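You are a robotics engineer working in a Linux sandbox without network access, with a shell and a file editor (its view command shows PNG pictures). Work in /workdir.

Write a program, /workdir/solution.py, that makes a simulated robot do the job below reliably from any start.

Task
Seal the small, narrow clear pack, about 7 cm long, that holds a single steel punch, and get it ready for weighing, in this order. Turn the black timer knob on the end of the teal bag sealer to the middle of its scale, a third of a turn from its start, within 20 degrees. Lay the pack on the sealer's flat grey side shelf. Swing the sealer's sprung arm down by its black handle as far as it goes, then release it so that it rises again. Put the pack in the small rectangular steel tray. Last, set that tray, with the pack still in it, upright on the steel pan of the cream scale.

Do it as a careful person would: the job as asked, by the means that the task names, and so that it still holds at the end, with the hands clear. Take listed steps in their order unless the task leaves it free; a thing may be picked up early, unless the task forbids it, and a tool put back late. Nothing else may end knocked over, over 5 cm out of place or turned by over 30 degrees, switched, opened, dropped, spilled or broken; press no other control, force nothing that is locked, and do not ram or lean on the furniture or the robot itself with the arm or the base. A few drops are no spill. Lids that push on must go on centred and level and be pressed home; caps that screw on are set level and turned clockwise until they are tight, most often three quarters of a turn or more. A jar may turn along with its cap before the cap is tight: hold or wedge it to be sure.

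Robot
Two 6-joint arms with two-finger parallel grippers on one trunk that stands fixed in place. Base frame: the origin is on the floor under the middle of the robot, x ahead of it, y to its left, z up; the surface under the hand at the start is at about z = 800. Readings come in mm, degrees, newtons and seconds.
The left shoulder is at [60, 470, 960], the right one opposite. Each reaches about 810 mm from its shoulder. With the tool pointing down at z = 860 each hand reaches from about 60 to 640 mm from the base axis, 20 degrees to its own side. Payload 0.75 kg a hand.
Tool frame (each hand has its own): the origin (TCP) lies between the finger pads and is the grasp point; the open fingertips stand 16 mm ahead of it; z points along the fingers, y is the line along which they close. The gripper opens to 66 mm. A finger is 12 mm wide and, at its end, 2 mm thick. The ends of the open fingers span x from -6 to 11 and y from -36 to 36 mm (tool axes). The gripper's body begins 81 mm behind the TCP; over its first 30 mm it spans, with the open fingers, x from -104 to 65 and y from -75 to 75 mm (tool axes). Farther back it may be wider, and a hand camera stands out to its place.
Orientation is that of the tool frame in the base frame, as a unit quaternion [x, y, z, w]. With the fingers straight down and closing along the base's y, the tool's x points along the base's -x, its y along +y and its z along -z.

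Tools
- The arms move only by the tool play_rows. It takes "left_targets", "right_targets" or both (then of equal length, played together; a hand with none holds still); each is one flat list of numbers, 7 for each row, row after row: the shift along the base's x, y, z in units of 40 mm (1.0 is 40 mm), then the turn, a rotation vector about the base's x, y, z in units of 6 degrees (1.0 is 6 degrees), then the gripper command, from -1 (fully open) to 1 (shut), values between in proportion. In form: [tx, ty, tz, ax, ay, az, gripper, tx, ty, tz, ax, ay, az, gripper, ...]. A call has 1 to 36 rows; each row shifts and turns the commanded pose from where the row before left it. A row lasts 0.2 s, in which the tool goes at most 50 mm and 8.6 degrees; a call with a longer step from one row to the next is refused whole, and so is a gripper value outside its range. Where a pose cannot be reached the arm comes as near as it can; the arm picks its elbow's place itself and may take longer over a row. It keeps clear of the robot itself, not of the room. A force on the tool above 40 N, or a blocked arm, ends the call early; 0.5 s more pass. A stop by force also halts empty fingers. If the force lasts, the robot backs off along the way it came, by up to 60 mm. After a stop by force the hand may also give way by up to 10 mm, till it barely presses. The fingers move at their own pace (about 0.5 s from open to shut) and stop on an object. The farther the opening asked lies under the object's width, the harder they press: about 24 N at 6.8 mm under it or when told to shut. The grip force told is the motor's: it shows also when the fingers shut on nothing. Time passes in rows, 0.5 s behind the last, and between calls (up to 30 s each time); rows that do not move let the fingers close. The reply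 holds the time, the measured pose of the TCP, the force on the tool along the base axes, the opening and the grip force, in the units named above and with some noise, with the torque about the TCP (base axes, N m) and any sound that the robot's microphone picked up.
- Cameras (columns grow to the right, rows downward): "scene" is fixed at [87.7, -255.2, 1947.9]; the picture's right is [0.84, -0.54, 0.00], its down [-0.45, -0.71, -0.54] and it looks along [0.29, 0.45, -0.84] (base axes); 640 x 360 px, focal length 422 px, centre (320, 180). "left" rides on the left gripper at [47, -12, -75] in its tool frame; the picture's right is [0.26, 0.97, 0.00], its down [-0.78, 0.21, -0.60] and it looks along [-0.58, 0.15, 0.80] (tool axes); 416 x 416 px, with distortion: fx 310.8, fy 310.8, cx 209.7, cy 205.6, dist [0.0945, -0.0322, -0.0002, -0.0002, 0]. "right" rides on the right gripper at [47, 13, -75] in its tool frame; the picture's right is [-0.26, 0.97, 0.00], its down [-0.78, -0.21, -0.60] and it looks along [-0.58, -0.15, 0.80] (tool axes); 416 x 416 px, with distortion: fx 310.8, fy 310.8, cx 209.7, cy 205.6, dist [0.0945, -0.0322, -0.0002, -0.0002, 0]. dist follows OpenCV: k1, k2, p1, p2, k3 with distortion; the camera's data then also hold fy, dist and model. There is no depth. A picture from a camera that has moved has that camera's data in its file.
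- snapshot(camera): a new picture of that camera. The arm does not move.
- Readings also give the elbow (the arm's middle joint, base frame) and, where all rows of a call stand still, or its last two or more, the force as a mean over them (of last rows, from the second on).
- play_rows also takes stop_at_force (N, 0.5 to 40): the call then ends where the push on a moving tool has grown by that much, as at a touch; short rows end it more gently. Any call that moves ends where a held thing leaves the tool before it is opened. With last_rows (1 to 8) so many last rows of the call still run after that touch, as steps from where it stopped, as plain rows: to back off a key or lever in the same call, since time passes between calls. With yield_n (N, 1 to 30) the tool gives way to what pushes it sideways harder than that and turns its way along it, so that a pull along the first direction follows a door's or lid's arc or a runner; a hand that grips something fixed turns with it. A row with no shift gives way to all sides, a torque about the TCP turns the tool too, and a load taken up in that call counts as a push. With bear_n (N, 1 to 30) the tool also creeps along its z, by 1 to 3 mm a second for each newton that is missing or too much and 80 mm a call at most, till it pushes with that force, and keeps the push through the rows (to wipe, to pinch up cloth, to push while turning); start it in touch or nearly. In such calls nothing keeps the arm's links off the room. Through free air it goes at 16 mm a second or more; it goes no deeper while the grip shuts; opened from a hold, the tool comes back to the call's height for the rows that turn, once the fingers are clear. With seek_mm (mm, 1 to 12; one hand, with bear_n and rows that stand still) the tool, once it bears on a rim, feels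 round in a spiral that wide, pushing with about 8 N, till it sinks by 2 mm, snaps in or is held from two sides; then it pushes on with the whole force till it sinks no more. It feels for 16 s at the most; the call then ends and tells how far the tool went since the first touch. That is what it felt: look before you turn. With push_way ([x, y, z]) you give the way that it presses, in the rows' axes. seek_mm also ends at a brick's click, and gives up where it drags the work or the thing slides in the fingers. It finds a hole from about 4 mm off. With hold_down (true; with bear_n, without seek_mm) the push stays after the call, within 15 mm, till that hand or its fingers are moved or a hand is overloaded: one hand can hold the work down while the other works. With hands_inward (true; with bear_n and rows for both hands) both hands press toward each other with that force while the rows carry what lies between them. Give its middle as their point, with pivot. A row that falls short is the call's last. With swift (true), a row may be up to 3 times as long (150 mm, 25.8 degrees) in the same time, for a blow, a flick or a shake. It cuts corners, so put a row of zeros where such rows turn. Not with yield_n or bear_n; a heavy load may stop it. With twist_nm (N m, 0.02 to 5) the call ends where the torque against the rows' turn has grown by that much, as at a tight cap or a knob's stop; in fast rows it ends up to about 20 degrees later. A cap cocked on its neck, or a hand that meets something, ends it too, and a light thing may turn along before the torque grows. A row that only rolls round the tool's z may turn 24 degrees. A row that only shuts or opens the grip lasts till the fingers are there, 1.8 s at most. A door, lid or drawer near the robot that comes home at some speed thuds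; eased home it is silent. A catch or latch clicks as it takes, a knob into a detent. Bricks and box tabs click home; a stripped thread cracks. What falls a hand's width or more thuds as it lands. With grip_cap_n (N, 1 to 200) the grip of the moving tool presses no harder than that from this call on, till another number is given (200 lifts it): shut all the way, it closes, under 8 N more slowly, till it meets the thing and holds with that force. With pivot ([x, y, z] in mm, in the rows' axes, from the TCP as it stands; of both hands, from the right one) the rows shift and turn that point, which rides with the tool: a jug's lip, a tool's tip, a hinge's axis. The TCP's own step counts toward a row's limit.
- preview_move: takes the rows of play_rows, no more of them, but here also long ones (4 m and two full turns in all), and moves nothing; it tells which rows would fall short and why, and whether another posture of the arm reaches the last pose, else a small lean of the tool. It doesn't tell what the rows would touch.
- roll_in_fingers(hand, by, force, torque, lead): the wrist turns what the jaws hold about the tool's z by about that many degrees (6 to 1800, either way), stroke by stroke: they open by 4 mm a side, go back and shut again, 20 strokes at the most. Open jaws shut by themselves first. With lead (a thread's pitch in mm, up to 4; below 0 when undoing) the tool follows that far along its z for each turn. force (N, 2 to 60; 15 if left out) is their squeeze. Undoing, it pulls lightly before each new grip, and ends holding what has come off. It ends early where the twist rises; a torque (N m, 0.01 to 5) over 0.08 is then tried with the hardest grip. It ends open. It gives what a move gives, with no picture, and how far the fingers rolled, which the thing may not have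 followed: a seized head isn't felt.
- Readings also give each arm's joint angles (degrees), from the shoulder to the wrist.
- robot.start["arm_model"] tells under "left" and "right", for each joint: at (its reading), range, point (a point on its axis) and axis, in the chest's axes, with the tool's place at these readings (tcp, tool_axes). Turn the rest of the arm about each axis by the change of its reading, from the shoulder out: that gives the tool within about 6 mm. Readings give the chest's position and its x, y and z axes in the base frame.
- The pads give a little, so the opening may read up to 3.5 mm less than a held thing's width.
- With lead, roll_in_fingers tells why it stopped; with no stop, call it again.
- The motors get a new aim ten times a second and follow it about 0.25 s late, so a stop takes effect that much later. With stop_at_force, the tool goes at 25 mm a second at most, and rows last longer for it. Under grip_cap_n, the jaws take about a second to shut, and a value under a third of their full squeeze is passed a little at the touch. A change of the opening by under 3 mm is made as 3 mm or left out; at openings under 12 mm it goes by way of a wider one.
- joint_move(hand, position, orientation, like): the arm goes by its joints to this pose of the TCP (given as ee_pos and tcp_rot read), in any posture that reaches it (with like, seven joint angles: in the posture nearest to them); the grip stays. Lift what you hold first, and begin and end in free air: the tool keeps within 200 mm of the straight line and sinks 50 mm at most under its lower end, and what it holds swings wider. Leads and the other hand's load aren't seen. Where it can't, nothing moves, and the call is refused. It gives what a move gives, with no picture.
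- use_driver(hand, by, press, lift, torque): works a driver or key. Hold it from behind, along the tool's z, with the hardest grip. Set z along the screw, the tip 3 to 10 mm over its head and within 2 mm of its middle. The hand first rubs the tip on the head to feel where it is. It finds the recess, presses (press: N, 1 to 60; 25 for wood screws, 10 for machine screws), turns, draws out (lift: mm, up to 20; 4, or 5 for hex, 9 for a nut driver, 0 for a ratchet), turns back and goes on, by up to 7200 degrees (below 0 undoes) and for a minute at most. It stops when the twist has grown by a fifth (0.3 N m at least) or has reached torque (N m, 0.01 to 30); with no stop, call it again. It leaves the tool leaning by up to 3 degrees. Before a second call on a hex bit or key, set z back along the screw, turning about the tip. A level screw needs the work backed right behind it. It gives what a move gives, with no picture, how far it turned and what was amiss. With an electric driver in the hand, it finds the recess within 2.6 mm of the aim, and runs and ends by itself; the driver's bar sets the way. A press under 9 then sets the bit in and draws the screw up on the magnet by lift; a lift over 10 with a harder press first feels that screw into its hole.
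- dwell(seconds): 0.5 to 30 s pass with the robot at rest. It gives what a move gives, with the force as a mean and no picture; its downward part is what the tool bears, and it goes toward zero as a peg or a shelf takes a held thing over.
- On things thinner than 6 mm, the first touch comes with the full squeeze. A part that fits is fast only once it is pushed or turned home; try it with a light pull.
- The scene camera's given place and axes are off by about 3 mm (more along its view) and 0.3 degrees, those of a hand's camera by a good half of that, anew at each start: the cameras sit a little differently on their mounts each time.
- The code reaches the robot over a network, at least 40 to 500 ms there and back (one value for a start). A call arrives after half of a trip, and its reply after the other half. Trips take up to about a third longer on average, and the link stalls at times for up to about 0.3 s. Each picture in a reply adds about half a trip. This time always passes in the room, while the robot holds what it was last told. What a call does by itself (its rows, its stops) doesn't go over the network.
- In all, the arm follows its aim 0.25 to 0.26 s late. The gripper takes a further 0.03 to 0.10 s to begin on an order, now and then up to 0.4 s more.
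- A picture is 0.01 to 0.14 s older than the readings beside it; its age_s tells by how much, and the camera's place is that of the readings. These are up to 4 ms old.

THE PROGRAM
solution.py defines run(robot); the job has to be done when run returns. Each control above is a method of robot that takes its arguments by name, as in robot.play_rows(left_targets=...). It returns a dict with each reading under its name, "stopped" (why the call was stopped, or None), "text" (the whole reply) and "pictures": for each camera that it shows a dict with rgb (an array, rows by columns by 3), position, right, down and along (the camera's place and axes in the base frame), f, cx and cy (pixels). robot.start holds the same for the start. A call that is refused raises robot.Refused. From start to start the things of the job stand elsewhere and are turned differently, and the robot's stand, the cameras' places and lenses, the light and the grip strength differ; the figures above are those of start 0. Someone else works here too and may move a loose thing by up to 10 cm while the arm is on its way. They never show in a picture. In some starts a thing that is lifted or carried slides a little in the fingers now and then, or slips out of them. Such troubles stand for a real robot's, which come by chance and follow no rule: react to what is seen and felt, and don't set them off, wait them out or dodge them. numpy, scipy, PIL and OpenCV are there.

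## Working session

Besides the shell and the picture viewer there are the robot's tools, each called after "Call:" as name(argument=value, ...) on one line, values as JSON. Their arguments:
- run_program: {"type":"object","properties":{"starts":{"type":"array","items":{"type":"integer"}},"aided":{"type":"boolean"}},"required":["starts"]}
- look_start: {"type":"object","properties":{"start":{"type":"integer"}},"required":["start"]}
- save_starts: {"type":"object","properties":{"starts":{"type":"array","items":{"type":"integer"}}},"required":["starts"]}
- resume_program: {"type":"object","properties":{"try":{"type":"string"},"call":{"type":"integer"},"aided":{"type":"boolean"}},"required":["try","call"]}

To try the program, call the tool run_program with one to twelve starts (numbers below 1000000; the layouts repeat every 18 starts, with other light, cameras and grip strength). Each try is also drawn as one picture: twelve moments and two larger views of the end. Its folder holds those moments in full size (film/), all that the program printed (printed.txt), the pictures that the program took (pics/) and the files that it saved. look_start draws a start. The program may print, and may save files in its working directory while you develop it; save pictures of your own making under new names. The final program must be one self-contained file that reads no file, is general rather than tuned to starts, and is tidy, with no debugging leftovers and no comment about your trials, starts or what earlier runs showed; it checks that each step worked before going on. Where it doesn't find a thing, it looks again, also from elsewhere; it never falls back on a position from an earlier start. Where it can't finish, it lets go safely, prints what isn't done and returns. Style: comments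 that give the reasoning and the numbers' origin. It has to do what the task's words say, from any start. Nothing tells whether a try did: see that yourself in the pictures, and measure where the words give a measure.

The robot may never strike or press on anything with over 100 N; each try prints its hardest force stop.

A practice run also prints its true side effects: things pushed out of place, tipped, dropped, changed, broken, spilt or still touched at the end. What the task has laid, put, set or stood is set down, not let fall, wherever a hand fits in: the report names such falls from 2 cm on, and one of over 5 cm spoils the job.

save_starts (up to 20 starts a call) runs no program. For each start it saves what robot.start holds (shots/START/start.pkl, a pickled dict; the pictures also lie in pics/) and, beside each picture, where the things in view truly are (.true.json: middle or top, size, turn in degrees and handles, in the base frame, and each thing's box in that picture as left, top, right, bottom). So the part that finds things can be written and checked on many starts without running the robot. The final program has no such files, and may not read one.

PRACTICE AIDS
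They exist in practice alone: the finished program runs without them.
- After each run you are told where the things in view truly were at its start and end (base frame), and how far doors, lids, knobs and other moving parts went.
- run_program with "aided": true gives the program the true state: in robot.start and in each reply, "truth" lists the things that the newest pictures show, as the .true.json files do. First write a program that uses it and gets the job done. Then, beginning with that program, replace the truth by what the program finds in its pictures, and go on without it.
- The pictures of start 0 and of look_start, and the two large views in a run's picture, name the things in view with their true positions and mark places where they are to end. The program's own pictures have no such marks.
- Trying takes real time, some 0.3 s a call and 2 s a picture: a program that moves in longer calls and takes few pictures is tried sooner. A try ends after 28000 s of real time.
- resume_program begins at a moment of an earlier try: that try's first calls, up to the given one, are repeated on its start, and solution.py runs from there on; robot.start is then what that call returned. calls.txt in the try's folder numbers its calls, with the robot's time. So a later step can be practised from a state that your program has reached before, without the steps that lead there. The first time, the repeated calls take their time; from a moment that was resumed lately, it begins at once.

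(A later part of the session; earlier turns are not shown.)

View /workdir/pics/m.png

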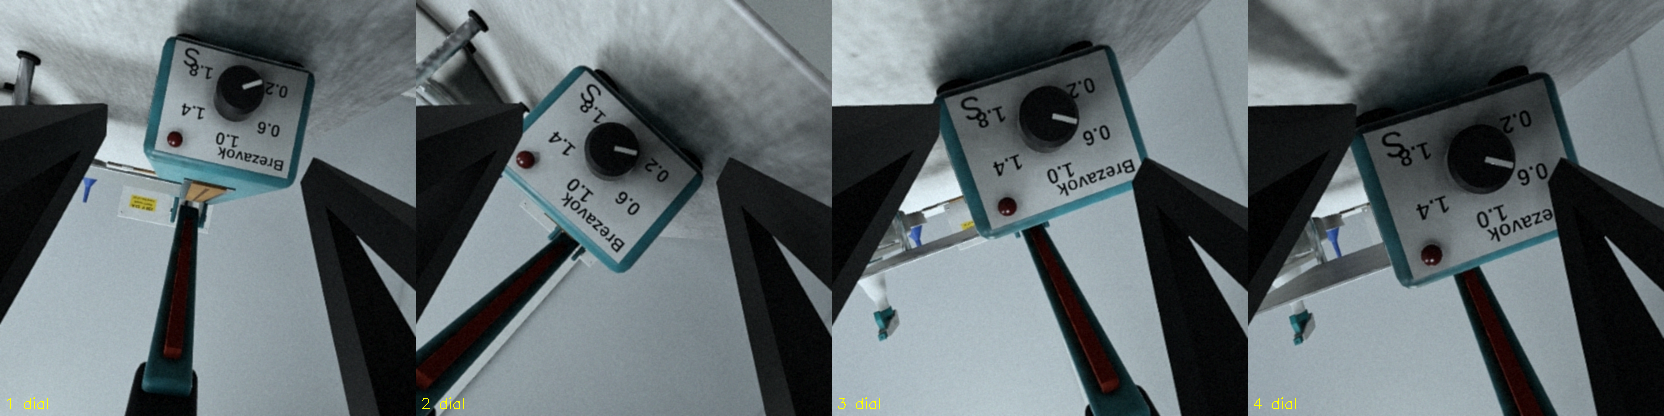

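```bash
cd /workdir && ls && wc -l src/*.py dev/*.py && cat src/a_head.py src/b_arm_model.py
```

```text
chk.py
dev
pics
runs
shots
solution.py
src
start0
tb.py
  192 src/a_head.py
  144 src/b_arm_model.py
  201 src/c_view.py
  148 src/d_finders.py
  240 src/e_planning.py
  158 src/f_arm.py
  184 src/g_job.py
   72 dev/aided.py
   22 dev/ba.py
   27 dev/e1.py
   38 dev/e2.py
   28 dev/geo.py
   26 dev/kin.py
   24 dev/lag.py
   70 dev/lib0.py
   13 dev/mont.py
   12 dev/plot.py
   14 dev/prep.py
    7 dev/t.py
   30 dev/tplan.py
   25 dev/tscene.py
   31 dev/util.py
 1706 total
"""Seal a pack that holds a steel punch and get it ready for weighing.

The steps: set the sealer's timer, lay the pack on the sealer's shelf, swing the
sealer's arm down and let it rise, put the pack in the tray, set the tray on the scale.

The scene camera gives a rough map (good to about a centimetre). A hand reads its own
tilt up to 6 degrees wrong, so each thing is found again with that hand's camera from
close by, where the tilt matters little, and heights are found by touch. Most of the work
lies near the end of both arms' reach, so hand and lean are chosen by a search over
grips, with a model of the arms and of the things on the bench.

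Units are mm, degrees and newtons; places are in the base frame unless said otherwise.
"""
import itertools

import cv2
import numpy as np
from scipy import ndimage
from scipy.optimize import minimize
from scipy.sparse.csgraph import dijkstra
from scipy.spatial.transform import Rotation

X, Y, Z = np.eye(3)
HANDS = ("left", "right")


class Trouble(Exception):
    """A step cannot be done as things stand."""


# ---------------------------------------------------------------------------- geometry

def turn(axis, degrees):
    """Rotation matrix (or a stack of them) about an axis."""
    return Rotation.from_rotvec(np.multiply.outer(np.radians(degrees), axis)).as_matrix()


def turn_vector(matrix):
    """Rotation vector of a matrix, in degrees."""
    return np.degrees(Rotation.from_matrix(matrix).as_rotvec())


def bearing(vector):
    return np.degrees(np.arctan2(vector[..., 1], vector[..., 0]))


def wrap(degrees, period=360.0):
    return (degrees + period / 2) % period - period / 2


def ring(radius, degrees):
    return radius * np.stack([np.cos(np.radians(degrees)), np.sin(np.radians(degrees))], axis=-1)


def grid(*axes):
    return np.array(list(itertools.product(*axes)), float)


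class Frame:
    """A rigid pose, or a stack of them: an origin and a matrix whose columns are the axes."""

    def __init__(self, origin, axes=np.eye(3)):
        origin, axes = np.array(origin, float), np.array(axes, float)
        stack = np.broadcast_shapes(origin.shape[:-1], axes.shape[:-2])
        self.origin, self.axes = np.broadcast_to(origin, stack + (3,)), np.broadcast_to(axes, stack + (3, 3))

    @classmethod
    def flat(cls, origin, yaw):
        return cls(origin, turn(Z, yaw))

    @classmethod
    def join(cls, frames):
        return cls(np.vstack([f.origin for f in frames]), np.vstack([f.axes.reshape(-1, 3, 3) for f in frames]))

    @property
    def yaw(self):
        return bearing(self.axes[..., 0])

    def __call__(self, points):
        """From this frame's coordinates to the outer ones."""
        return np.einsum("...ij,...j->...i", self.axes, np.asarray(points, float)) + self.origin

    def local(self, points):
        return (np.asarray(points, float) - self.origin) @ self.axes

    def inverse(self):
        return Frame(self.local(np.zeros(3)), self.axes.T)

    def __mul__(self, inner):
        return Frame(self(inner.origin), self.axes @ inner.axes)

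    def __add__(self, shift):
        return Frame(self.origin + shift, self.axes)

    def __getitem__(self, index):
        return Frame(self.origin[index], self.axes[index])

    def __len__(self):
        return len(self.origin)

    def turned(self, matrix, centre):
        return Frame(centre + matrix @ (self.origin - centre), matrix @ self.axes)

    def line_to(self, other, mm, degrees):
        """The poses of a straight move to another pose, in steps of at most that size."""
        shift, spin = other.origin - self.origin, turn_vector(other.axes @ self.axes.T)
        steps = int(max(np.linalg.norm(shift) / mm, np.linalg.norm(spin) / degrees)) + 1
        shares = np.arange(1, steps + 1) / steps
        return Frame(self.origin + np.outer(shares, shift), turn(spin, shares) @ self.axes)

    def through(self, corners, mm, degrees):
        return Frame.join([a.line_to(b, mm, degrees) for a, b in zip([self, *corners], corners)])

    def distance(self, other):
        return np.linalg.norm(other.origin - self.origin)

    def angle(self, other):
        return np.linalg.norm(turn_vector(other.axes @ self.axes.T))


class Box:
    """A box given by two opposite corners in a frame."""

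    def __init__(self, frame, low, high):
        self.frame, self.low, self.high = frame, np.array(low, float), np.array(high, float)

    def corners(self, margin=0.0):
        return self.frame(grid(*zip(self.low - margin, self.high + margin)))

    def distance(self, points):
        """Signed distance of points from the box's skin."""
        local = self.frame.local(points)
        out = np.maximum(self.low - local, local - self.high)
        return np.linalg.norm(np.maximum(out, 0), axis=-1) + np.minimum(out.max(axis=-1), 0)


def tool_axes(yaw, pitch=0.0, roll=0.0):
    """Fingers down, then leant forward by pitch, sideways by roll, and turned to face yaw."""
    return turn(Z, yaw) @ turn(X, roll) @ turn(-Y, pitch) @ np.diag([-1.0, 1.0, -1.0])


# ------------------------------------------------------------------- the things' shapes
# Sizes were measured in rectified camera pictures. Each thing's frame stands on its support.

BENCH_Z = 800.0

# The sealer's frame lies under the middle of its knob, with x along the body.
KNOB = np.array([0.0, 0.0, 33.0])
KNOB_RADIUS, KNOB_FACE_X, PANEL_X = 10.5, -7.0, 8.0
LABEL_HALF_WIDTH, LABEL_LOW, LABEL_HIGH = 35.5, 10.7, 67.2
HINGE = np.array([379.0, 0.0, 97.0])
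HANDLE_TOP = np.array([68.0, 0.0, 248.0])  # the middle of the handle's upper face, arm raised
LEVER_SWING = 22.0
SHELF_Z = 75.0

# The scale's frame lies under the middle of its pan, with x towards its keys.
PAN_HALF = np.array([94.0, 105.0])
PAN_Z = 70.0

# The tray's and the pack's frames lie under their middles, with x along their length.
TRAY_HALF = np.array([62.5, 37.5])
TRAY_RIM, TRAY_FLOOR, TRAY_CORNER = 20.0, 4.0, 9.0
PUNCH_LENGTH, PUNCH_HEIGHT = 58.0, 8.0


def sealer_parts(sealer, swing=0.0):
    """The sealer as named boxes, from the lowest up, with its arm swung down by so much."""
    lever = sealer * Frame(HINGE, turn(Y, LEVER_SWING - swing))
    return {
        "knob": Box(sealer, [-8, -11, 22], [8, 11, 44]),
        "body": Box(sealer, [9, -40, 9], [408, 40, 72]),
        "near leg": Box(sealer, [103, -163, 0], [119, -147, 72]),
        "far leg": Box(sealer, [259, -163, 0], [275, -147, 72]),
        "shelf": Box(sealer, [99, -164, 72], [279, -18, SHELF_Z]),
        "jaw": Box(sealer, [59, -17, 71], [319, 17, 76]),
        "hinge": Box(sealer, [356, -30, 71], [398, 30, 110]),
        "lever": Box(lever, [-305, -16, -11], [16, 16, 10]),
        "handle": Box(lever, [-383, -22, 0], [-305, 22, 22]),
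    }


def scale_box(scale):
    return Box(scale, [-96, -106, 0], [152, 106, PAN_Z])


def tray_box(tray):
    return Box(tray, [*-TRAY_HALF, 0], [*TRAY_HALF, TRAY_RIM])


def pack_box(pack):
    # The film stands up to 39 mm high once the fingers have rolled the pack on its edge.
    return Box(pack, [-38, -20, 0], [38, 20, 39])


# ------------------------------------------------------------------- a model of the arms
# Lengths and limits are those of robot.start["arm_model"]. The left arm's upright joints read
# with the other sign; here all angles have the right arm's sense.

SHOULDERS = {"left": np.array([60.0, 470.0, 960.0]), "right": np.array([60.0, -470.0, 960.0])}
JOINT_SIGNS = {"left": np.array([-1, 1, 1, -1, 1, -1]), "right": np.ones(6)}
UPPER_ARM, FOREARM, HAND = np.array([60.0, 0.0, 300.0]), 300.0, 200.0
JOINT_LOW = np.array([-175, -104, 2, -175, -105, -175])
JOINT_HIGH = np.array([175, 70, 178, 175, 126, 175])
REACH = 598.0  # shoulder to wrist: 606 at full stretch, less what it takes to make up for sag
WIDE_OPEN = 66.0

# The hand as balls (x, y, z, radius) in the tool frame. A finger's y counts from its pad.
FINGER_BALLS = np.array([(s * x, y, z, r) for s in (-1, 1)
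                         for x, y, z, r in ((4, 0, 13, 3), (8, 4, -4, 6), (12, 8, -25, 9))])
HAND_BALLS = np.array([(x, y, -60, 17) for x in (-15, 15) for y in (-42, -14, 14, 42)]  # the fingers' roots
                      + [(0, y, -92, 24) for y in (-54, -18, 18, 54)]  # their rail
                      + [(53, y, -85, 14) for y in (-13, 13)]  # the hand's camera, either hand
                      + [(-80, 0, -124, 33), (-45, 0, -124, 25)]  # the box on the hand's back
                      + [(0, 0, z, 39) for z in (-130, -165, -200)], float)  # motor and wrist

FURNITURE = {"bench": Box(Frame([0, 0, 0]), [-999, -1999, 0], [1999, 1999, BENCH_Z]),
             "deck": Box(Frame([0, 0, 0]), [-300, -600, 790], [180, 600, 833]),
             "pole": Box(Frame([0, 0, 0]), [-100, -40, 0], [-20, 40, 2000])}


def forward(hand, joints):
    """The elbow's place and the tool's pose for these joint angles."""
    q = np.transpose(joints)
    upper = turn(Z, q[0]) @ turn(Y, q[1])
    fore = upper @ turn(Y, q[2])
    elbow = SHOULDERS[hand] + upper @ UPPER_ARM
    axes = fore @ turn(Z, q[3]) @ turn(Y, q[4]) @ turn(Z, q[5])
    return elbow, Frame(elbow + FOREARM * fore[..., 2] + HAND * axes[..., 2], axes)


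def unease(room, plenty):
    """A cost that is 0 with plenty of room, rises to 1 as the room runs out, and is then infinite."""
    return np.where(room > 0, np.clip(1 - room / plenty, 0, 1) ** 2, np.inf)


def postures(hand, tools):
    """Joint angles for a stack of tool poses and how awkward they are; index 0 or 1 is the wrist's side."""
    wrist = tools([0, 0, -HAND]) - SHOULDERS[hand]
    span, upper = np.linalg.norm(wrist, axis=1), np.linalg.norm(UPPER_ARM)
    bend = np.arccos(np.clip((span ** 2 - upper ** 2 - FOREARM ** 2) / (2 * upper * FOREARM), -1, 1))
    lean = np.arccos(wrist[:, 2] / span) - np.arctan2(FOREARM * np.sin(bend), upper + FOREARM * np.cos(bend))
    crook = np.arctan2(UPPER_ARM[0], UPPER_ARM[2])
    arm = [bearing(wrist), np.degrees(lean - crook), np.degrees(bend + crook)]
    rest = (turn(Z, arm[0]) @ turn(Y, arm[1] + arm[2])).swapaxes(1, 2) @ tools.axes
    joints = np.array([np.stack(arm + [bearing(side * rest[:, :, 2]),
                                       side * np.degrees(np.arccos(rest[:, 2, 2].clip(-1, 1))),
                                       bearing(side * rest[:, 2] * [-1, 1, 0])], axis=1) for side in (1, -1)])
    spare = np.minimum(joints - JOINT_LOW, JOINT_HIGH - joints).min(axis=2)
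    # A straight wrist is singular: there a small move of the tool spins the forearm.
    return joints, 2 * unease(REACH - span, 30) + unease(spare - 4, 20) + unease(np.abs(joints[..., 4]) - 10, 20)


def leading(hand, joints, lead):
    """The commands that take an arm through postures, when the command now leads the first of them by lead.

    A joint stays put while its command is within a band of friction, which gravity shifts and widens.
    So a joint that turns back needs its command moved across the band first: 2.7 degrees or 25 mm at
    the outstretched shoulder. The bands are taken a little narrower than measured, so as not to overshoot.
    """
    elbow, tools = forward(hand, joints)
    masses = (elbow + tools([0, 0, -HAND]) + tools([0, 0, -120])) / 3 - SHOULDERS[hand]
    arm = (masses[:, :2] * ring(1.0, joints[:, 0])).sum(axis=1)[:, None]  # of gravity about the shoulder
    middle = np.array([0, 0, -0.35, 0, 0, 0]) - arm * [0, 0.00375, 0, 0, 0, 0]
    half = np.array([0.15, 0.45, 0.4, 0.25, 0.25, 0.25]) + arm * [0, 0.0016, 0, 0, 0, 0]
    # A lead beyond the band is a load or a push. It is kept for a small correction, not for a new move.
    most = 5 if np.abs(joints[-1] - joints[0]).max() < 3 else 1
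    places = [np.clip((lead - middle[0]) / half[0], -most, most)]
    for step in np.diff(joints, axis=0):
        places.append(np.clip(places[-1] + 12 * step, np.minimum(places[-1], -1), np.maximum(places[-1], 1)))
    return (joints + middle + half * places)[1:]


def arm_balls(hand, joints, opening, load=()):
    """Centres (ball, posture, 3) and radii of balls that fill an arm, and how many of the first are fingers or load."""
    elbow, tools = forward(hand, joints)
    finger = FINGER_BALLS + [0, opening / 2, 0, 0]
    tips = np.vstack([finger, finger * [1, -1, 1, 1], np.reshape(load, (-1, 4))])
    balls = np.vstack([tips, HAND_BALLS])
    # A hand that is 3.5 degrees off its reading is 6 percent of the way from its tips off its place.
    radii = balls[:, 3] + 0.06 * np.linalg.norm(balls[:, :3], axis=1)
    wrist, shares = tools([0, 0, -HAND]), np.linspace(1 / 6, 1, 6)[:, None, None]
    centres = np.vstack([tools(balls[:, None, :3]), wrist + shares * (elbow - wrist),
                         elbow + shares[:4] * (SHOULDERS[hand] - elbow)])
    return centres, np.r_[radii, np.full(10, 45.0)], len(tips)


def clearance(hand, joints, opening, boxes, touching=(), load=()):
    """The least gap between arm and boxes for each of a stack of postures.

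    The fingers, and the balls of a load (tool frame), may touch the boxes named in touching.
    """
    centres, radii, tips = arm_balls(hand, joints, opening, load)
    return np.min([(box.distance(centres) - radii[:, None])[tips * (name in touching):].min(axis=0)
                   for name, box in boxes.items()], axis=0)


def follow(hand, joints, path):
    """The postures along a finely stepped path of the tool, or None where the arm cannot follow it."""
    both, awkward = postures(hand, path)
    side = int(joints[4] < 0)
    if not np.isfinite(awkward[side]).all() or np.abs(np.diff(np.vstack([joints, both[side]]), axis=0)).max() > 40:
        return None
    return both[side]


def between(start, end, degrees):
    return np.linspace(start, end, int(np.abs(end - start).max() / degrees) + 2)


def route(hand, start, end, opening, boxes):
    """Postures that lead from one to another through free air, joined by straight moves of the joints."""
    ends = np.array([start, end])
    need = min(25.0, clearance(hand, ends, opening, boxes).min() - 2)

    def free(a, b):
        return clearance(hand, between(a, b, 3), opening, boxes).min() > need

    if free(start, end):
        return [end]
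    # Try by way of postures with the arm lifted or drawn in, and with the wrist as at either end.
    nodes = [start, end] + [np.r_[a[:3] + (0, -lift, bend), b[3:]].clip(JOINT_LOW + 5, JOINT_HIGH - 5)
                            for a in ends for b in ends
                            for lift, bend in ((10, 0), (25, 0), (45, 25), (15, -35), (30, -60))]
    length = np.array([[np.linalg.norm((a - b) * [3, 3, 2, 1, 1, 0.5]) + 20 for a in nodes] for b in nodes])
    while True:  # take the shortest way and strike out its blocked legs until it has none
        total, before = dijkstra(length, indices=0, return_predecessors=True)
        if np.isinf(total[1]):
            raise Trouble(f"the {hand} arm has no free way")
        way = [1]
        while way[0]:
            way.insert(0, before[way[0]])
        blocked = [leg for leg in zip(way, way[1:]) if not free(nodes[leg[0]], nodes[leg[1]])]
        if not blocked:
            return [nodes[i] for i in way[1:]]
        for a, b in blocked:
            length[a, b] = length[b, a] = np.inf
```

```bash
cd /workdir && cat src/c_view.py src/d_finders.py
```

```text
# ---------------------------------------------------------------------------- pictures

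class View:
    """A picture with its camera. For a hand's camera, tool is that hand's pose as read."""

    def __init__(self, picture, tool=None):
        self.rgb = np.asarray(picture["rgb"], np.float32)
        self.eye = Frame(picture["position"], np.array([picture[k] for k in ("right", "down", "along")]).T)
        self.focal = picture["f"]
        self.centre = np.array([picture["cx"], picture["cy"]])
        self.radial = picture["dist"][:2] if "dist" in picture else (0.0, 0.0)
        self.tool = tool
        self.free = np.ones(self.rgb.shape[:2], np.float32)  # 0 where the robot hides the room
        # Logarithms make contrasts independent of exposure; the offset keeps grain in the dark small.
        self.grey = np.log(self.rgb.mean(axis=2) + 25)

    def project(self, points):
        local = self.eye.local(points)
        plane = local[..., :2] / np.maximum(local[..., 2:], 1.0)
        r2 = np.minimum((plane ** 2).sum(axis=-1, keepdims=True), 1.2)  # the lens model ends at the corners
        return self.centre + self.focal * plane * (1 + self.radial[0] * r2 + self.radial[1] * r2 ** 2)

    def on_level(self, pixels, height):
        """Where the rays of pixels meet a level; for the scene camera, which has no distortion."""
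        rays = np.c_[(pixels - self.centre) / self.focal, np.ones(len(pixels))] @ self.eye.axes.T
        return self.eye.origin + rays * (height - self.eye.origin[2]) / rays[:, 2:]

    def paint(self, canvas, points, value):
        """Fill the outline of a convex body, to a sixteenth of a pixel."""
        outline = cv2.convexHull(np.round(16 * self.project(points).clip(-2000, 2000)).astype(np.int32))
        cv2.fillConvexPoly(canvas, outline, value, cv2.LINE_AA, 4)

    def hide(self, points):
        self.paint(self.free, points, 0.0)

    def hide_balls(self, centres, radii):
        for pixel, depth, radius in zip(self.project(centres), self.eye.local(centres)[:, 2], radii):
            cv2.circle(self.free, tuple(int(p) for p in pixel), int(self.focal * radius / depth) + 1, 0.0, -1)

    @staticmethod
    def sample(image, pixels):
        """The image's values at pixels (any shape ending in 2), zero outside it."""
        return ndimage.map_coordinates(image, np.moveaxis(pixels[..., ::-1], -1, 0), order=1)

    def sees(self, points):
        return self.sample(self.free, self.project(points)) > 0.99

    def teal(self):
        """1 on the sealer's paint, which has half as much red as green and about as much blue; 0 on grey or blue."""
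        cast = np.median((self.rgb + 1) / (self.rgb.mean(axis=2, keepdims=True) + 1), axis=(0, 1))  # the room is grey
        red, green, blue = np.moveaxis(self.rgb / cast, 2, 0)
        chroma = (green - red - 1.5 * np.abs(blue - 1.05 * green)) / (green + 25)
        return np.clip((chroma - 0.04) / 0.16, 0, 1)


def finger_outline(side, opening, margin):
    """Corners of one finger in the tool frame: a wedge 12 mm wide at its tip and 60 mm at its root."""
    sections = ((16, 6, 2), (-40, 26, 23), (-55, 30, 24))  # z, half width, thickness
    return np.array([(sx * (half + margin), side * (opening / 2 + y), z + margin)
                     for z, half, thick in sections for sx in (-1, 1) for y in (-margin, thick + margin)])


class Edges:
    """Points on a thing's edges in its own frame, each with the edge's direction and its contrast.

    Contrast is +1 where the picture gets brighter to the right of that direction, -1 where it
    gets darker, and 0 where it may do either.
    """

    def __init__(self):
        self.points, self.ways, self.contrast = np.zeros((0, 3)), np.zeros((0, 3)), np.zeros(0)

    def add(self, corners, contrast=0, spacing=3.0, keep=lambda points, ways: slice(None)):
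        corners = np.asarray(corners, float)
        run = np.r_[0, np.cumsum(np.linalg.norm(np.diff(corners, axis=0), axis=1))]
        marks = np.linspace(0, run[-1], int(run[-1] / spacing) + 2)
        ends = np.stack([np.interp(marks, run, c) for c in corners.T], axis=1)
        points, ways = (ends[1:] + ends[:-1]) / 2, np.diff(ends, axis=0)
        ways /= np.linalg.norm(ways, axis=1, keepdims=True)
        kept = keep(points, ways)
        self.points = np.vstack([self.points, points[kept]])
        self.ways = np.vstack([self.ways, ways[kept]])
        self.contrast = np.r_[self.contrast, np.full(len(points[kept]), contrast)]
        return self

    def in_view(self, view, pose):
        """Pixels of the points and unit normals to the right of the edges."""
        pixels = view.project(pose(self.points))
        along = view.project(pose(self.points + self.ways)) - pixels
        along /= np.linalg.norm(along, axis=1, keepdims=True) + 1e-9
        return pixels, np.stack([-along[:, 1], along[:, 0]], axis=1)


class Sighting:
    """A thing's pose as one picture shows it.

    The hand's true orientation differs from the read one by a turn about the fingertips, so in the
    read frame the whole room seems turned about them by tilt. Pose is the thing with that turn
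    taken out: where the readings will put the fingertips once they are at the thing.
    """

    def __init__(self, view, pose, tilt=np.zeros(3)):
        self.view, self.pose, self.tilt, self.support = view, pose, tilt, 0.0

    def seeming(self):
        if self.view.tool is None:
            return self.pose
        return self.pose.turned(turn(self.tilt, 1), self.view.tool.origin)

    def changed(self, step):
        """Moved by step: a shift, a turn about the upright, and more tilt."""
        pose = Frame.flat(self.pose.origin + step[:3], self.pose.yaw + step[3])
        return Sighting(self.view, pose, self.tilt + step[4:])


def edge_strength(view, image, pixels, normals, contrast, offsets):
    """How well an edge shows at each offset along each normal; NaN where it cannot be seen."""
    spots = pixels[:, None] + normals[:, None] * offsets[None, :, None]
    ahead, behind = spots + normals[:, None], spots - normals[:, None]
    rise = view.sample(image, ahead) - view.sample(image, behind)
    strength = np.where(contrast[:, None] == 0, np.abs(rise), rise * contrast[:, None])
    seen = np.minimum(view.sample(view.free, ahead), view.sample(view.free, behind)) > 0.99
    return np.where(seen, strength, np.nan)


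def fit_edges(start, edges, image, doubt, reaches, faint):
    """Pull a sighting onto the edges in the image, looking ever less far (reaches, in pixels).

    Doubt is the spread of each of the seven numbers of Sighting.changed before the fit, and faint
    the least contrast that counts as an edge. The result's support is the share of the visible
    points that lie on an edge.
    """
    view, step = start.view, np.zeros(7)
    for reach in reaches:
        pixels, normals = edges.in_view(view, start.changed(step).seeming())
        offsets = np.arange(-reach, reach + 0.1, 0.5)
        strength = edge_strength(view, image, pixels, normals, edges.contrast, offsets)
        seen = ~np.isnan(strength[:, len(offsets) // 2])
        strength = np.nan_to_num(strength)
        best = (strength * (1 - 0.5 * (offsets / reach) ** 2)).argmax(axis=1)
        miss, found = offsets[best], strength[np.arange(len(best)), best]
        slopes = np.stack([((view.project(start.changed(step + d).seeming()(edges.points)) - pixels)
                            * normals).sum(axis=1) / 0.1 for d in 0.1 * np.eye(7)], axis=1)
        change = np.zeros(7)
        for _ in range(6):  # least squares that let go of the points which disagree
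            rest = miss - slopes @ change
            weight = seen * np.clip(found / faint - 0.5, 0, 1) / (1 + (rest / (0.25 * reach + 0.3)) ** 2) ** 2
            weight = weight / 4  # neighbouring points err alike
            change = np.linalg.solve(slopes.T * weight @ slopes + np.diag(doubt ** -2.0),
                                     slopes.T * weight @ miss - step / doubt ** 2)
        step = step + change
    result = start.changed(step)
    on_edge = seen & (found > faint) & (np.abs(miss - slopes @ change) < 1.6)
    result.support = on_edge.sum() / max(seen.sum(), 0.4 * len(seen))
    return result


def on_dial(x, radius, degrees):
    """Points round the knob's axis in the sealer's frame, clockwise from straight up."""
    up, right = np.moveaxis(ring(np.asarray(radius, float)[..., None], degrees), -1, 0)
    return np.stack([np.full_like(up, x), -right, KNOB[2] + up], axis=-1)


def find_dial(view, sealer):
    """Fit the white label and the black knob on the sealer's end. Returns a sighting and the pointer's angle."""
    # Teal, shadow and the knob are all poor in red. Closing wipes the print off the label.
    red = cv2.GaussianBlur(np.log(view.rgb[..., 0] + 15), (0, 0), 1.0)
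    red = cv2.morphologyEx(red, cv2.MORPH_CLOSE, np.ones((3, 3), np.uint8))
    half = LABEL_HALF_WIDTH
    edges = Edges().add([(PANEL_X, y, z) for y, z in ((half, LABEL_LOW), (half, LABEL_HIGH), (-half, LABEL_HIGH),
                                                      (-half, LABEL_LOW), (half, LABEL_LOW))], +1, 2.0)
    eye = sealer.local(view.eye.origin)

    def faces_eye(points, _):
        return ((points - KNOB) * (eye - points))[:, 1:].sum(axis=1) > 0

    circle = np.arange(0, 361, 10)
    edges.add(on_dial(KNOB_FACE_X, KNOB_RADIUS, circle), -1, 2.0, lambda p, w: ~faces_eye(p, w))
    edges.add(on_dial(PANEL_X, KNOB_RADIUS, circle), -1, 2.0, faces_eye)

    # First slide the whole outline over the picture, then let it turn and tilt.
    pixels, normals = edges.in_view(view, sealer)
    shifts = grid(*[np.arange(-72, 73, 3)] * 2)
    spots = pixels + shifts[:, None]
    rise = (view.sample(red, spots + 4 * normals) - view.sample(red, spots - 4 * normals)) * edges.contrast
    seen = np.minimum(view.sample(view.free, spots + 4 * normals), view.sample(view.free, spots - 4 * normals)) > 0.99
    shift = shifts[(rise.clip(-0.3, 0.6) * seen).sum(axis=1).argmax()]
    depth = view.eye.local(sealer(KNOB))[2]
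    start = Sighting(view, sealer + view.eye.axes[:, :2] @ shift * depth / view.focal)
    seen = fit_edges(start, edges, red, np.array([15, 15, 15, 0.01, 4, 4, 4]), (14, 10, 7, 5, 3, 2), 0.08)

    # The pointer is the one white line on the knob's face.
    angles = np.arange(-180, 180, 2.0)
    face = on_dial(KNOB_FACE_X, np.linspace(4, 8.5, 8)[:, None], angles[None])
    light = view.sample(view.grey, view.project(seen.seeming()(face))).mean(axis=0)
    light -= np.median(light)
    if light.max() < 0.2:
        return seen, None
    return seen, bearing(np.maximum(light - light.max() / 2, 0) @ ring(1.0, angles))


def sealer_match(view, teal, sealer, swing=0.0):
    """How well the picture agrees with a sealer so placed: the balance in pixels, and as a share of its paint."""
    black = np.clip((np.median(view.grey[::4, ::4]) - view.grey - 0.3) / 0.4, 0, 1) * (1 - teal)
    paint, dark = np.zeros((2, *teal.shape), np.uint8)
    for name, box in sealer_parts(sealer, swing).items():
        corners = box.corners(-2)  # smooth painting adds about 2 mm all round
        view.paint(paint, corners, 255 * (name in ("body", "hinge", "lever")))
        view.paint(dark, corners, 255 * (name in ("knob", "handle")))
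    balance = ((paint * (2 * teal - 1) + dark * (2 * black - 1)) * view.free).sum()
    return balance / 255, balance / max((paint * view.free).sum(), 1)


def find_sealer(view):
    """Fit the sealer's boxes to the teal and the black in the scene picture."""
    teal = view.teal() * view.free
    spots = view.on_level(np.argwhere(teal > 0.6)[:, ::-1], BENCH_Z + SHELF_Z)
    if len(spots) < 200:
        return None
    spots = spots[np.linalg.norm(spots - np.median(spots, axis=0), axis=1) < 280]  # leaves out small teal things
    middle = spots.mean(axis=0) - SHELF_Z * Z
    length = np.linalg.eigh(np.cov(spots[:, :2].T))[1][:, 1]

    def pose(numbers):  # turning it about its middle keeps the numbers independent; a third of a degree is as 1 mm
        return Frame.flat(middle + [*numbers[:2], 0], numbers[2] / 3) * Frame(-210 * X)

    def misfit(numbers):
        return -sealer_match(view, teal, pose(numbers))[0]

    def refine(numbers, size):
        simplex = numbers + size * np.vstack([-np.ones(3) / 3, np.eye(3)])
        return minimize(misfit, numbers, method="Nelder-Mead",
                        options={"initial_simplex": simplex, "xatol": size / 20, "fatol": np.inf}).x

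    fits = [refine(np.array([0, 0, 3 * (bearing(length) + yaw)]), 40) for yaw in (-8, 8, 172, 188)]
    sealer = pose(refine(min(fits, key=misfit), 8))
    return sealer if sealer_match(view, teal, sealer)[1] > 0.6 else None


class TopView:
    """A square of one level as if seen from straight above; rows run along the frame's x."""

    def __init__(self, view, frame, half, pixel):
        marks = np.arange(-half, half + pixel, pixel)
        self.pixel = pixel
        self.points = frame.origin + marks[:, None, None] * frame.axes[:, 0] + marks[:, None] * frame.axes[:, 1]
        self.pixels = view.project(self.points).astype(np.float32)
        self.seen = cv2.erode(np.float32(self.of(view.free) > 0.99), np.ones((3, 3)))

    def of(self, image):
        return cv2.remap(image, self.pixels, None, cv2.INTER_LINEAR)

    def slopes(self, image):
        """How steeply the image changes along x and along y, for each mm."""
        return [np.abs(slope) for slope in np.gradient(self.of(image), self.pixel)]

    def mean(self, image, x, y, length, width, unseen=0.0):
        """For each spot, the mean over a rectangle whose middle lies at x, y from it."""
        size = [2 * int(side / self.pixel / 2) + 1 for side in (width, length)]
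        mean = cv2.blur(np.float32(np.where(self.seen, image, unseen)), size)
        return np.roll(mean, (-round(x / self.pixel), -round(y / self.pixel)), axis=(0, 1))


def sweep(view, centre, radius, rim, yaws, pixel, rate):
    """Rate every place within radius of centre at every yaw; returns (rating, pose) of the peaks, best first.

    Rim is how far beyond a place the rating looks.
    """
    peaks = []
    for yaw in yaws:
        top = TopView(view, Frame.flat(centre, yaw), radius + rim, pixel)
        rating = np.float32(rate(top))
        peak = (rating == cv2.dilate(rating, np.ones((15, 15)))) & (rating > 0)
        peak &= np.linalg.norm(top.points - centre, axis=2) <= radius
        peaks += [(value, point, yaw) for value, point in zip(rating[peak], top.points[peak])]
    kept = []
    for value, point, yaw in sorted(peaks, key=lambda peak: -peak[0]):
        if all(np.linalg.norm(point - other.origin) > 25 for _, other in kept):
            kept.append((value, Frame.flat(point, yaw)))
            if len(kept) == 6:
                break
    return kept


def rate_outline(top, image, across, along, plain):
    """How well straight edges show, on the whole and at their weakest.

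    Across lists the edges that cross x, each as (x, y, length); along, those that run with it.
    Plain is the slope of an edge that leaves no doubt.
    """
    by_x, by_y = top.slopes(image)
    edge_x, edge_y = (np.clip((a - b) / plain, 0, 1) for a, b in ((by_x, by_y), (by_y, by_x)))
    wide = 2 * top.pixel
    sides = [top.mean(edge_x, x, y, wide, length, 0.15) for x, y, length in across]
    sides += [top.mean(edge_y, x, y, length, wide, 0.15) for x, y, length in along]
    return np.exp(np.mean(np.log(np.array(sides) + 0.02), axis=0))


def find_scale(view, centre, radius):
    """The scale in the scene picture, by its pan's four edges and the outline of the keys beside it."""
    x, y = PAN_HALF

    def rate(top):
        return rate_outline(top, view.grey, [(-x, 0, 190), (x, 0, 190), (148, 0, 190)],
                            [(0, -y, 170), (0, y, 170), (121, -y, 45), (121, y, 45)], 0.03)

    centre = np.r_[centre[:2], BENCH_Z + PAN_Z - 5]
    peaks = sweep(view, centre, radius, 190, np.arange(0, 360, 4), 4.0, rate)
    return [(rating, pose + (5 - PAN_Z) * Z) for rating, pose in peaks]


def find_trays(view, centre, radius, yaws, pixel):
    """Places where the tray may stand on the level of centre, by the four straight parts of its rim."""
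    x, y = TRAY_HALF - 1

    def rate(top):
        return rate_outline(top, view.grey, [(-x, 0, 56), (x, 0, 56)],
                            [(sx * 27, sy * y, 54) for sx in (-1, 1) for sy in (-1, 1)], 0.03)

    return [(rating, pose + -TRAY_RIM * Z) for rating, pose in sweep(view, centre + TRAY_RIM * Z, radius, 75, yaws, pixel, rate)]


def find_packs(view, centre, radius):
    """Places where the pack may lie on the level of centre, in the scene picture.

    There the film hardly shows, but the punch's highlights make a bar of fine detail that stops at
    both ends, with an even, light surface all round it.
    """
    detail = view.grey - cv2.GaussianBlur(view.grey, (0, 0), 1.2)
    detail = np.sqrt(cv2.GaussianBlur(detail ** 2, (0, 0), 0.7))
    light = np.percentile(view.grey, 75)  # the bench
    calm = np.median(detail[np.abs(view.grey - light) < 0.1])

    def rate(top):
        busy, grey, unseen = np.log(top.of(detail) + calm), top.of(view.grey), np.log(3 * calm)
        bar = [top.mean(busy, x, 0, 20, 10, unseen) for x in (-19, 0, 19)]
        ends = [top.mean(busy, x, y, 16, 10, unseen) for x in (-52, 52) for y in (-8, 0, 8)]
        sides = [top.mean(busy, 0, y, 50, 8, unseen) for y in (-17, 17)]
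        shades = [top.mean(grey, x, y, 20, 10, light) for x, y in ((-22, -14), (-22, 14), (22, -14), (22, 14), (0, 0))]
        inside = (np.min(bar, axis=0) + np.mean(bar, axis=0)) / 2
        around = np.maximum(np.max(ends, axis=0), np.mean(sides, axis=0))
        uneven = np.maximum(np.ptp(shades, axis=0) - 0.2, 0)
        dark = np.maximum(light - np.min(shades, axis=0) - 0.4, 0)
        return inside - around - 2 * uneven - dark

    peaks = sweep(view, centre + PUNCH_HEIGHT * Z, radius, 65, np.arange(0, 180, 7.5), 2.0, rate)
    return [(rating, pose + -PUNCH_HEIGHT * Z) for rating, pose in peaks]
```

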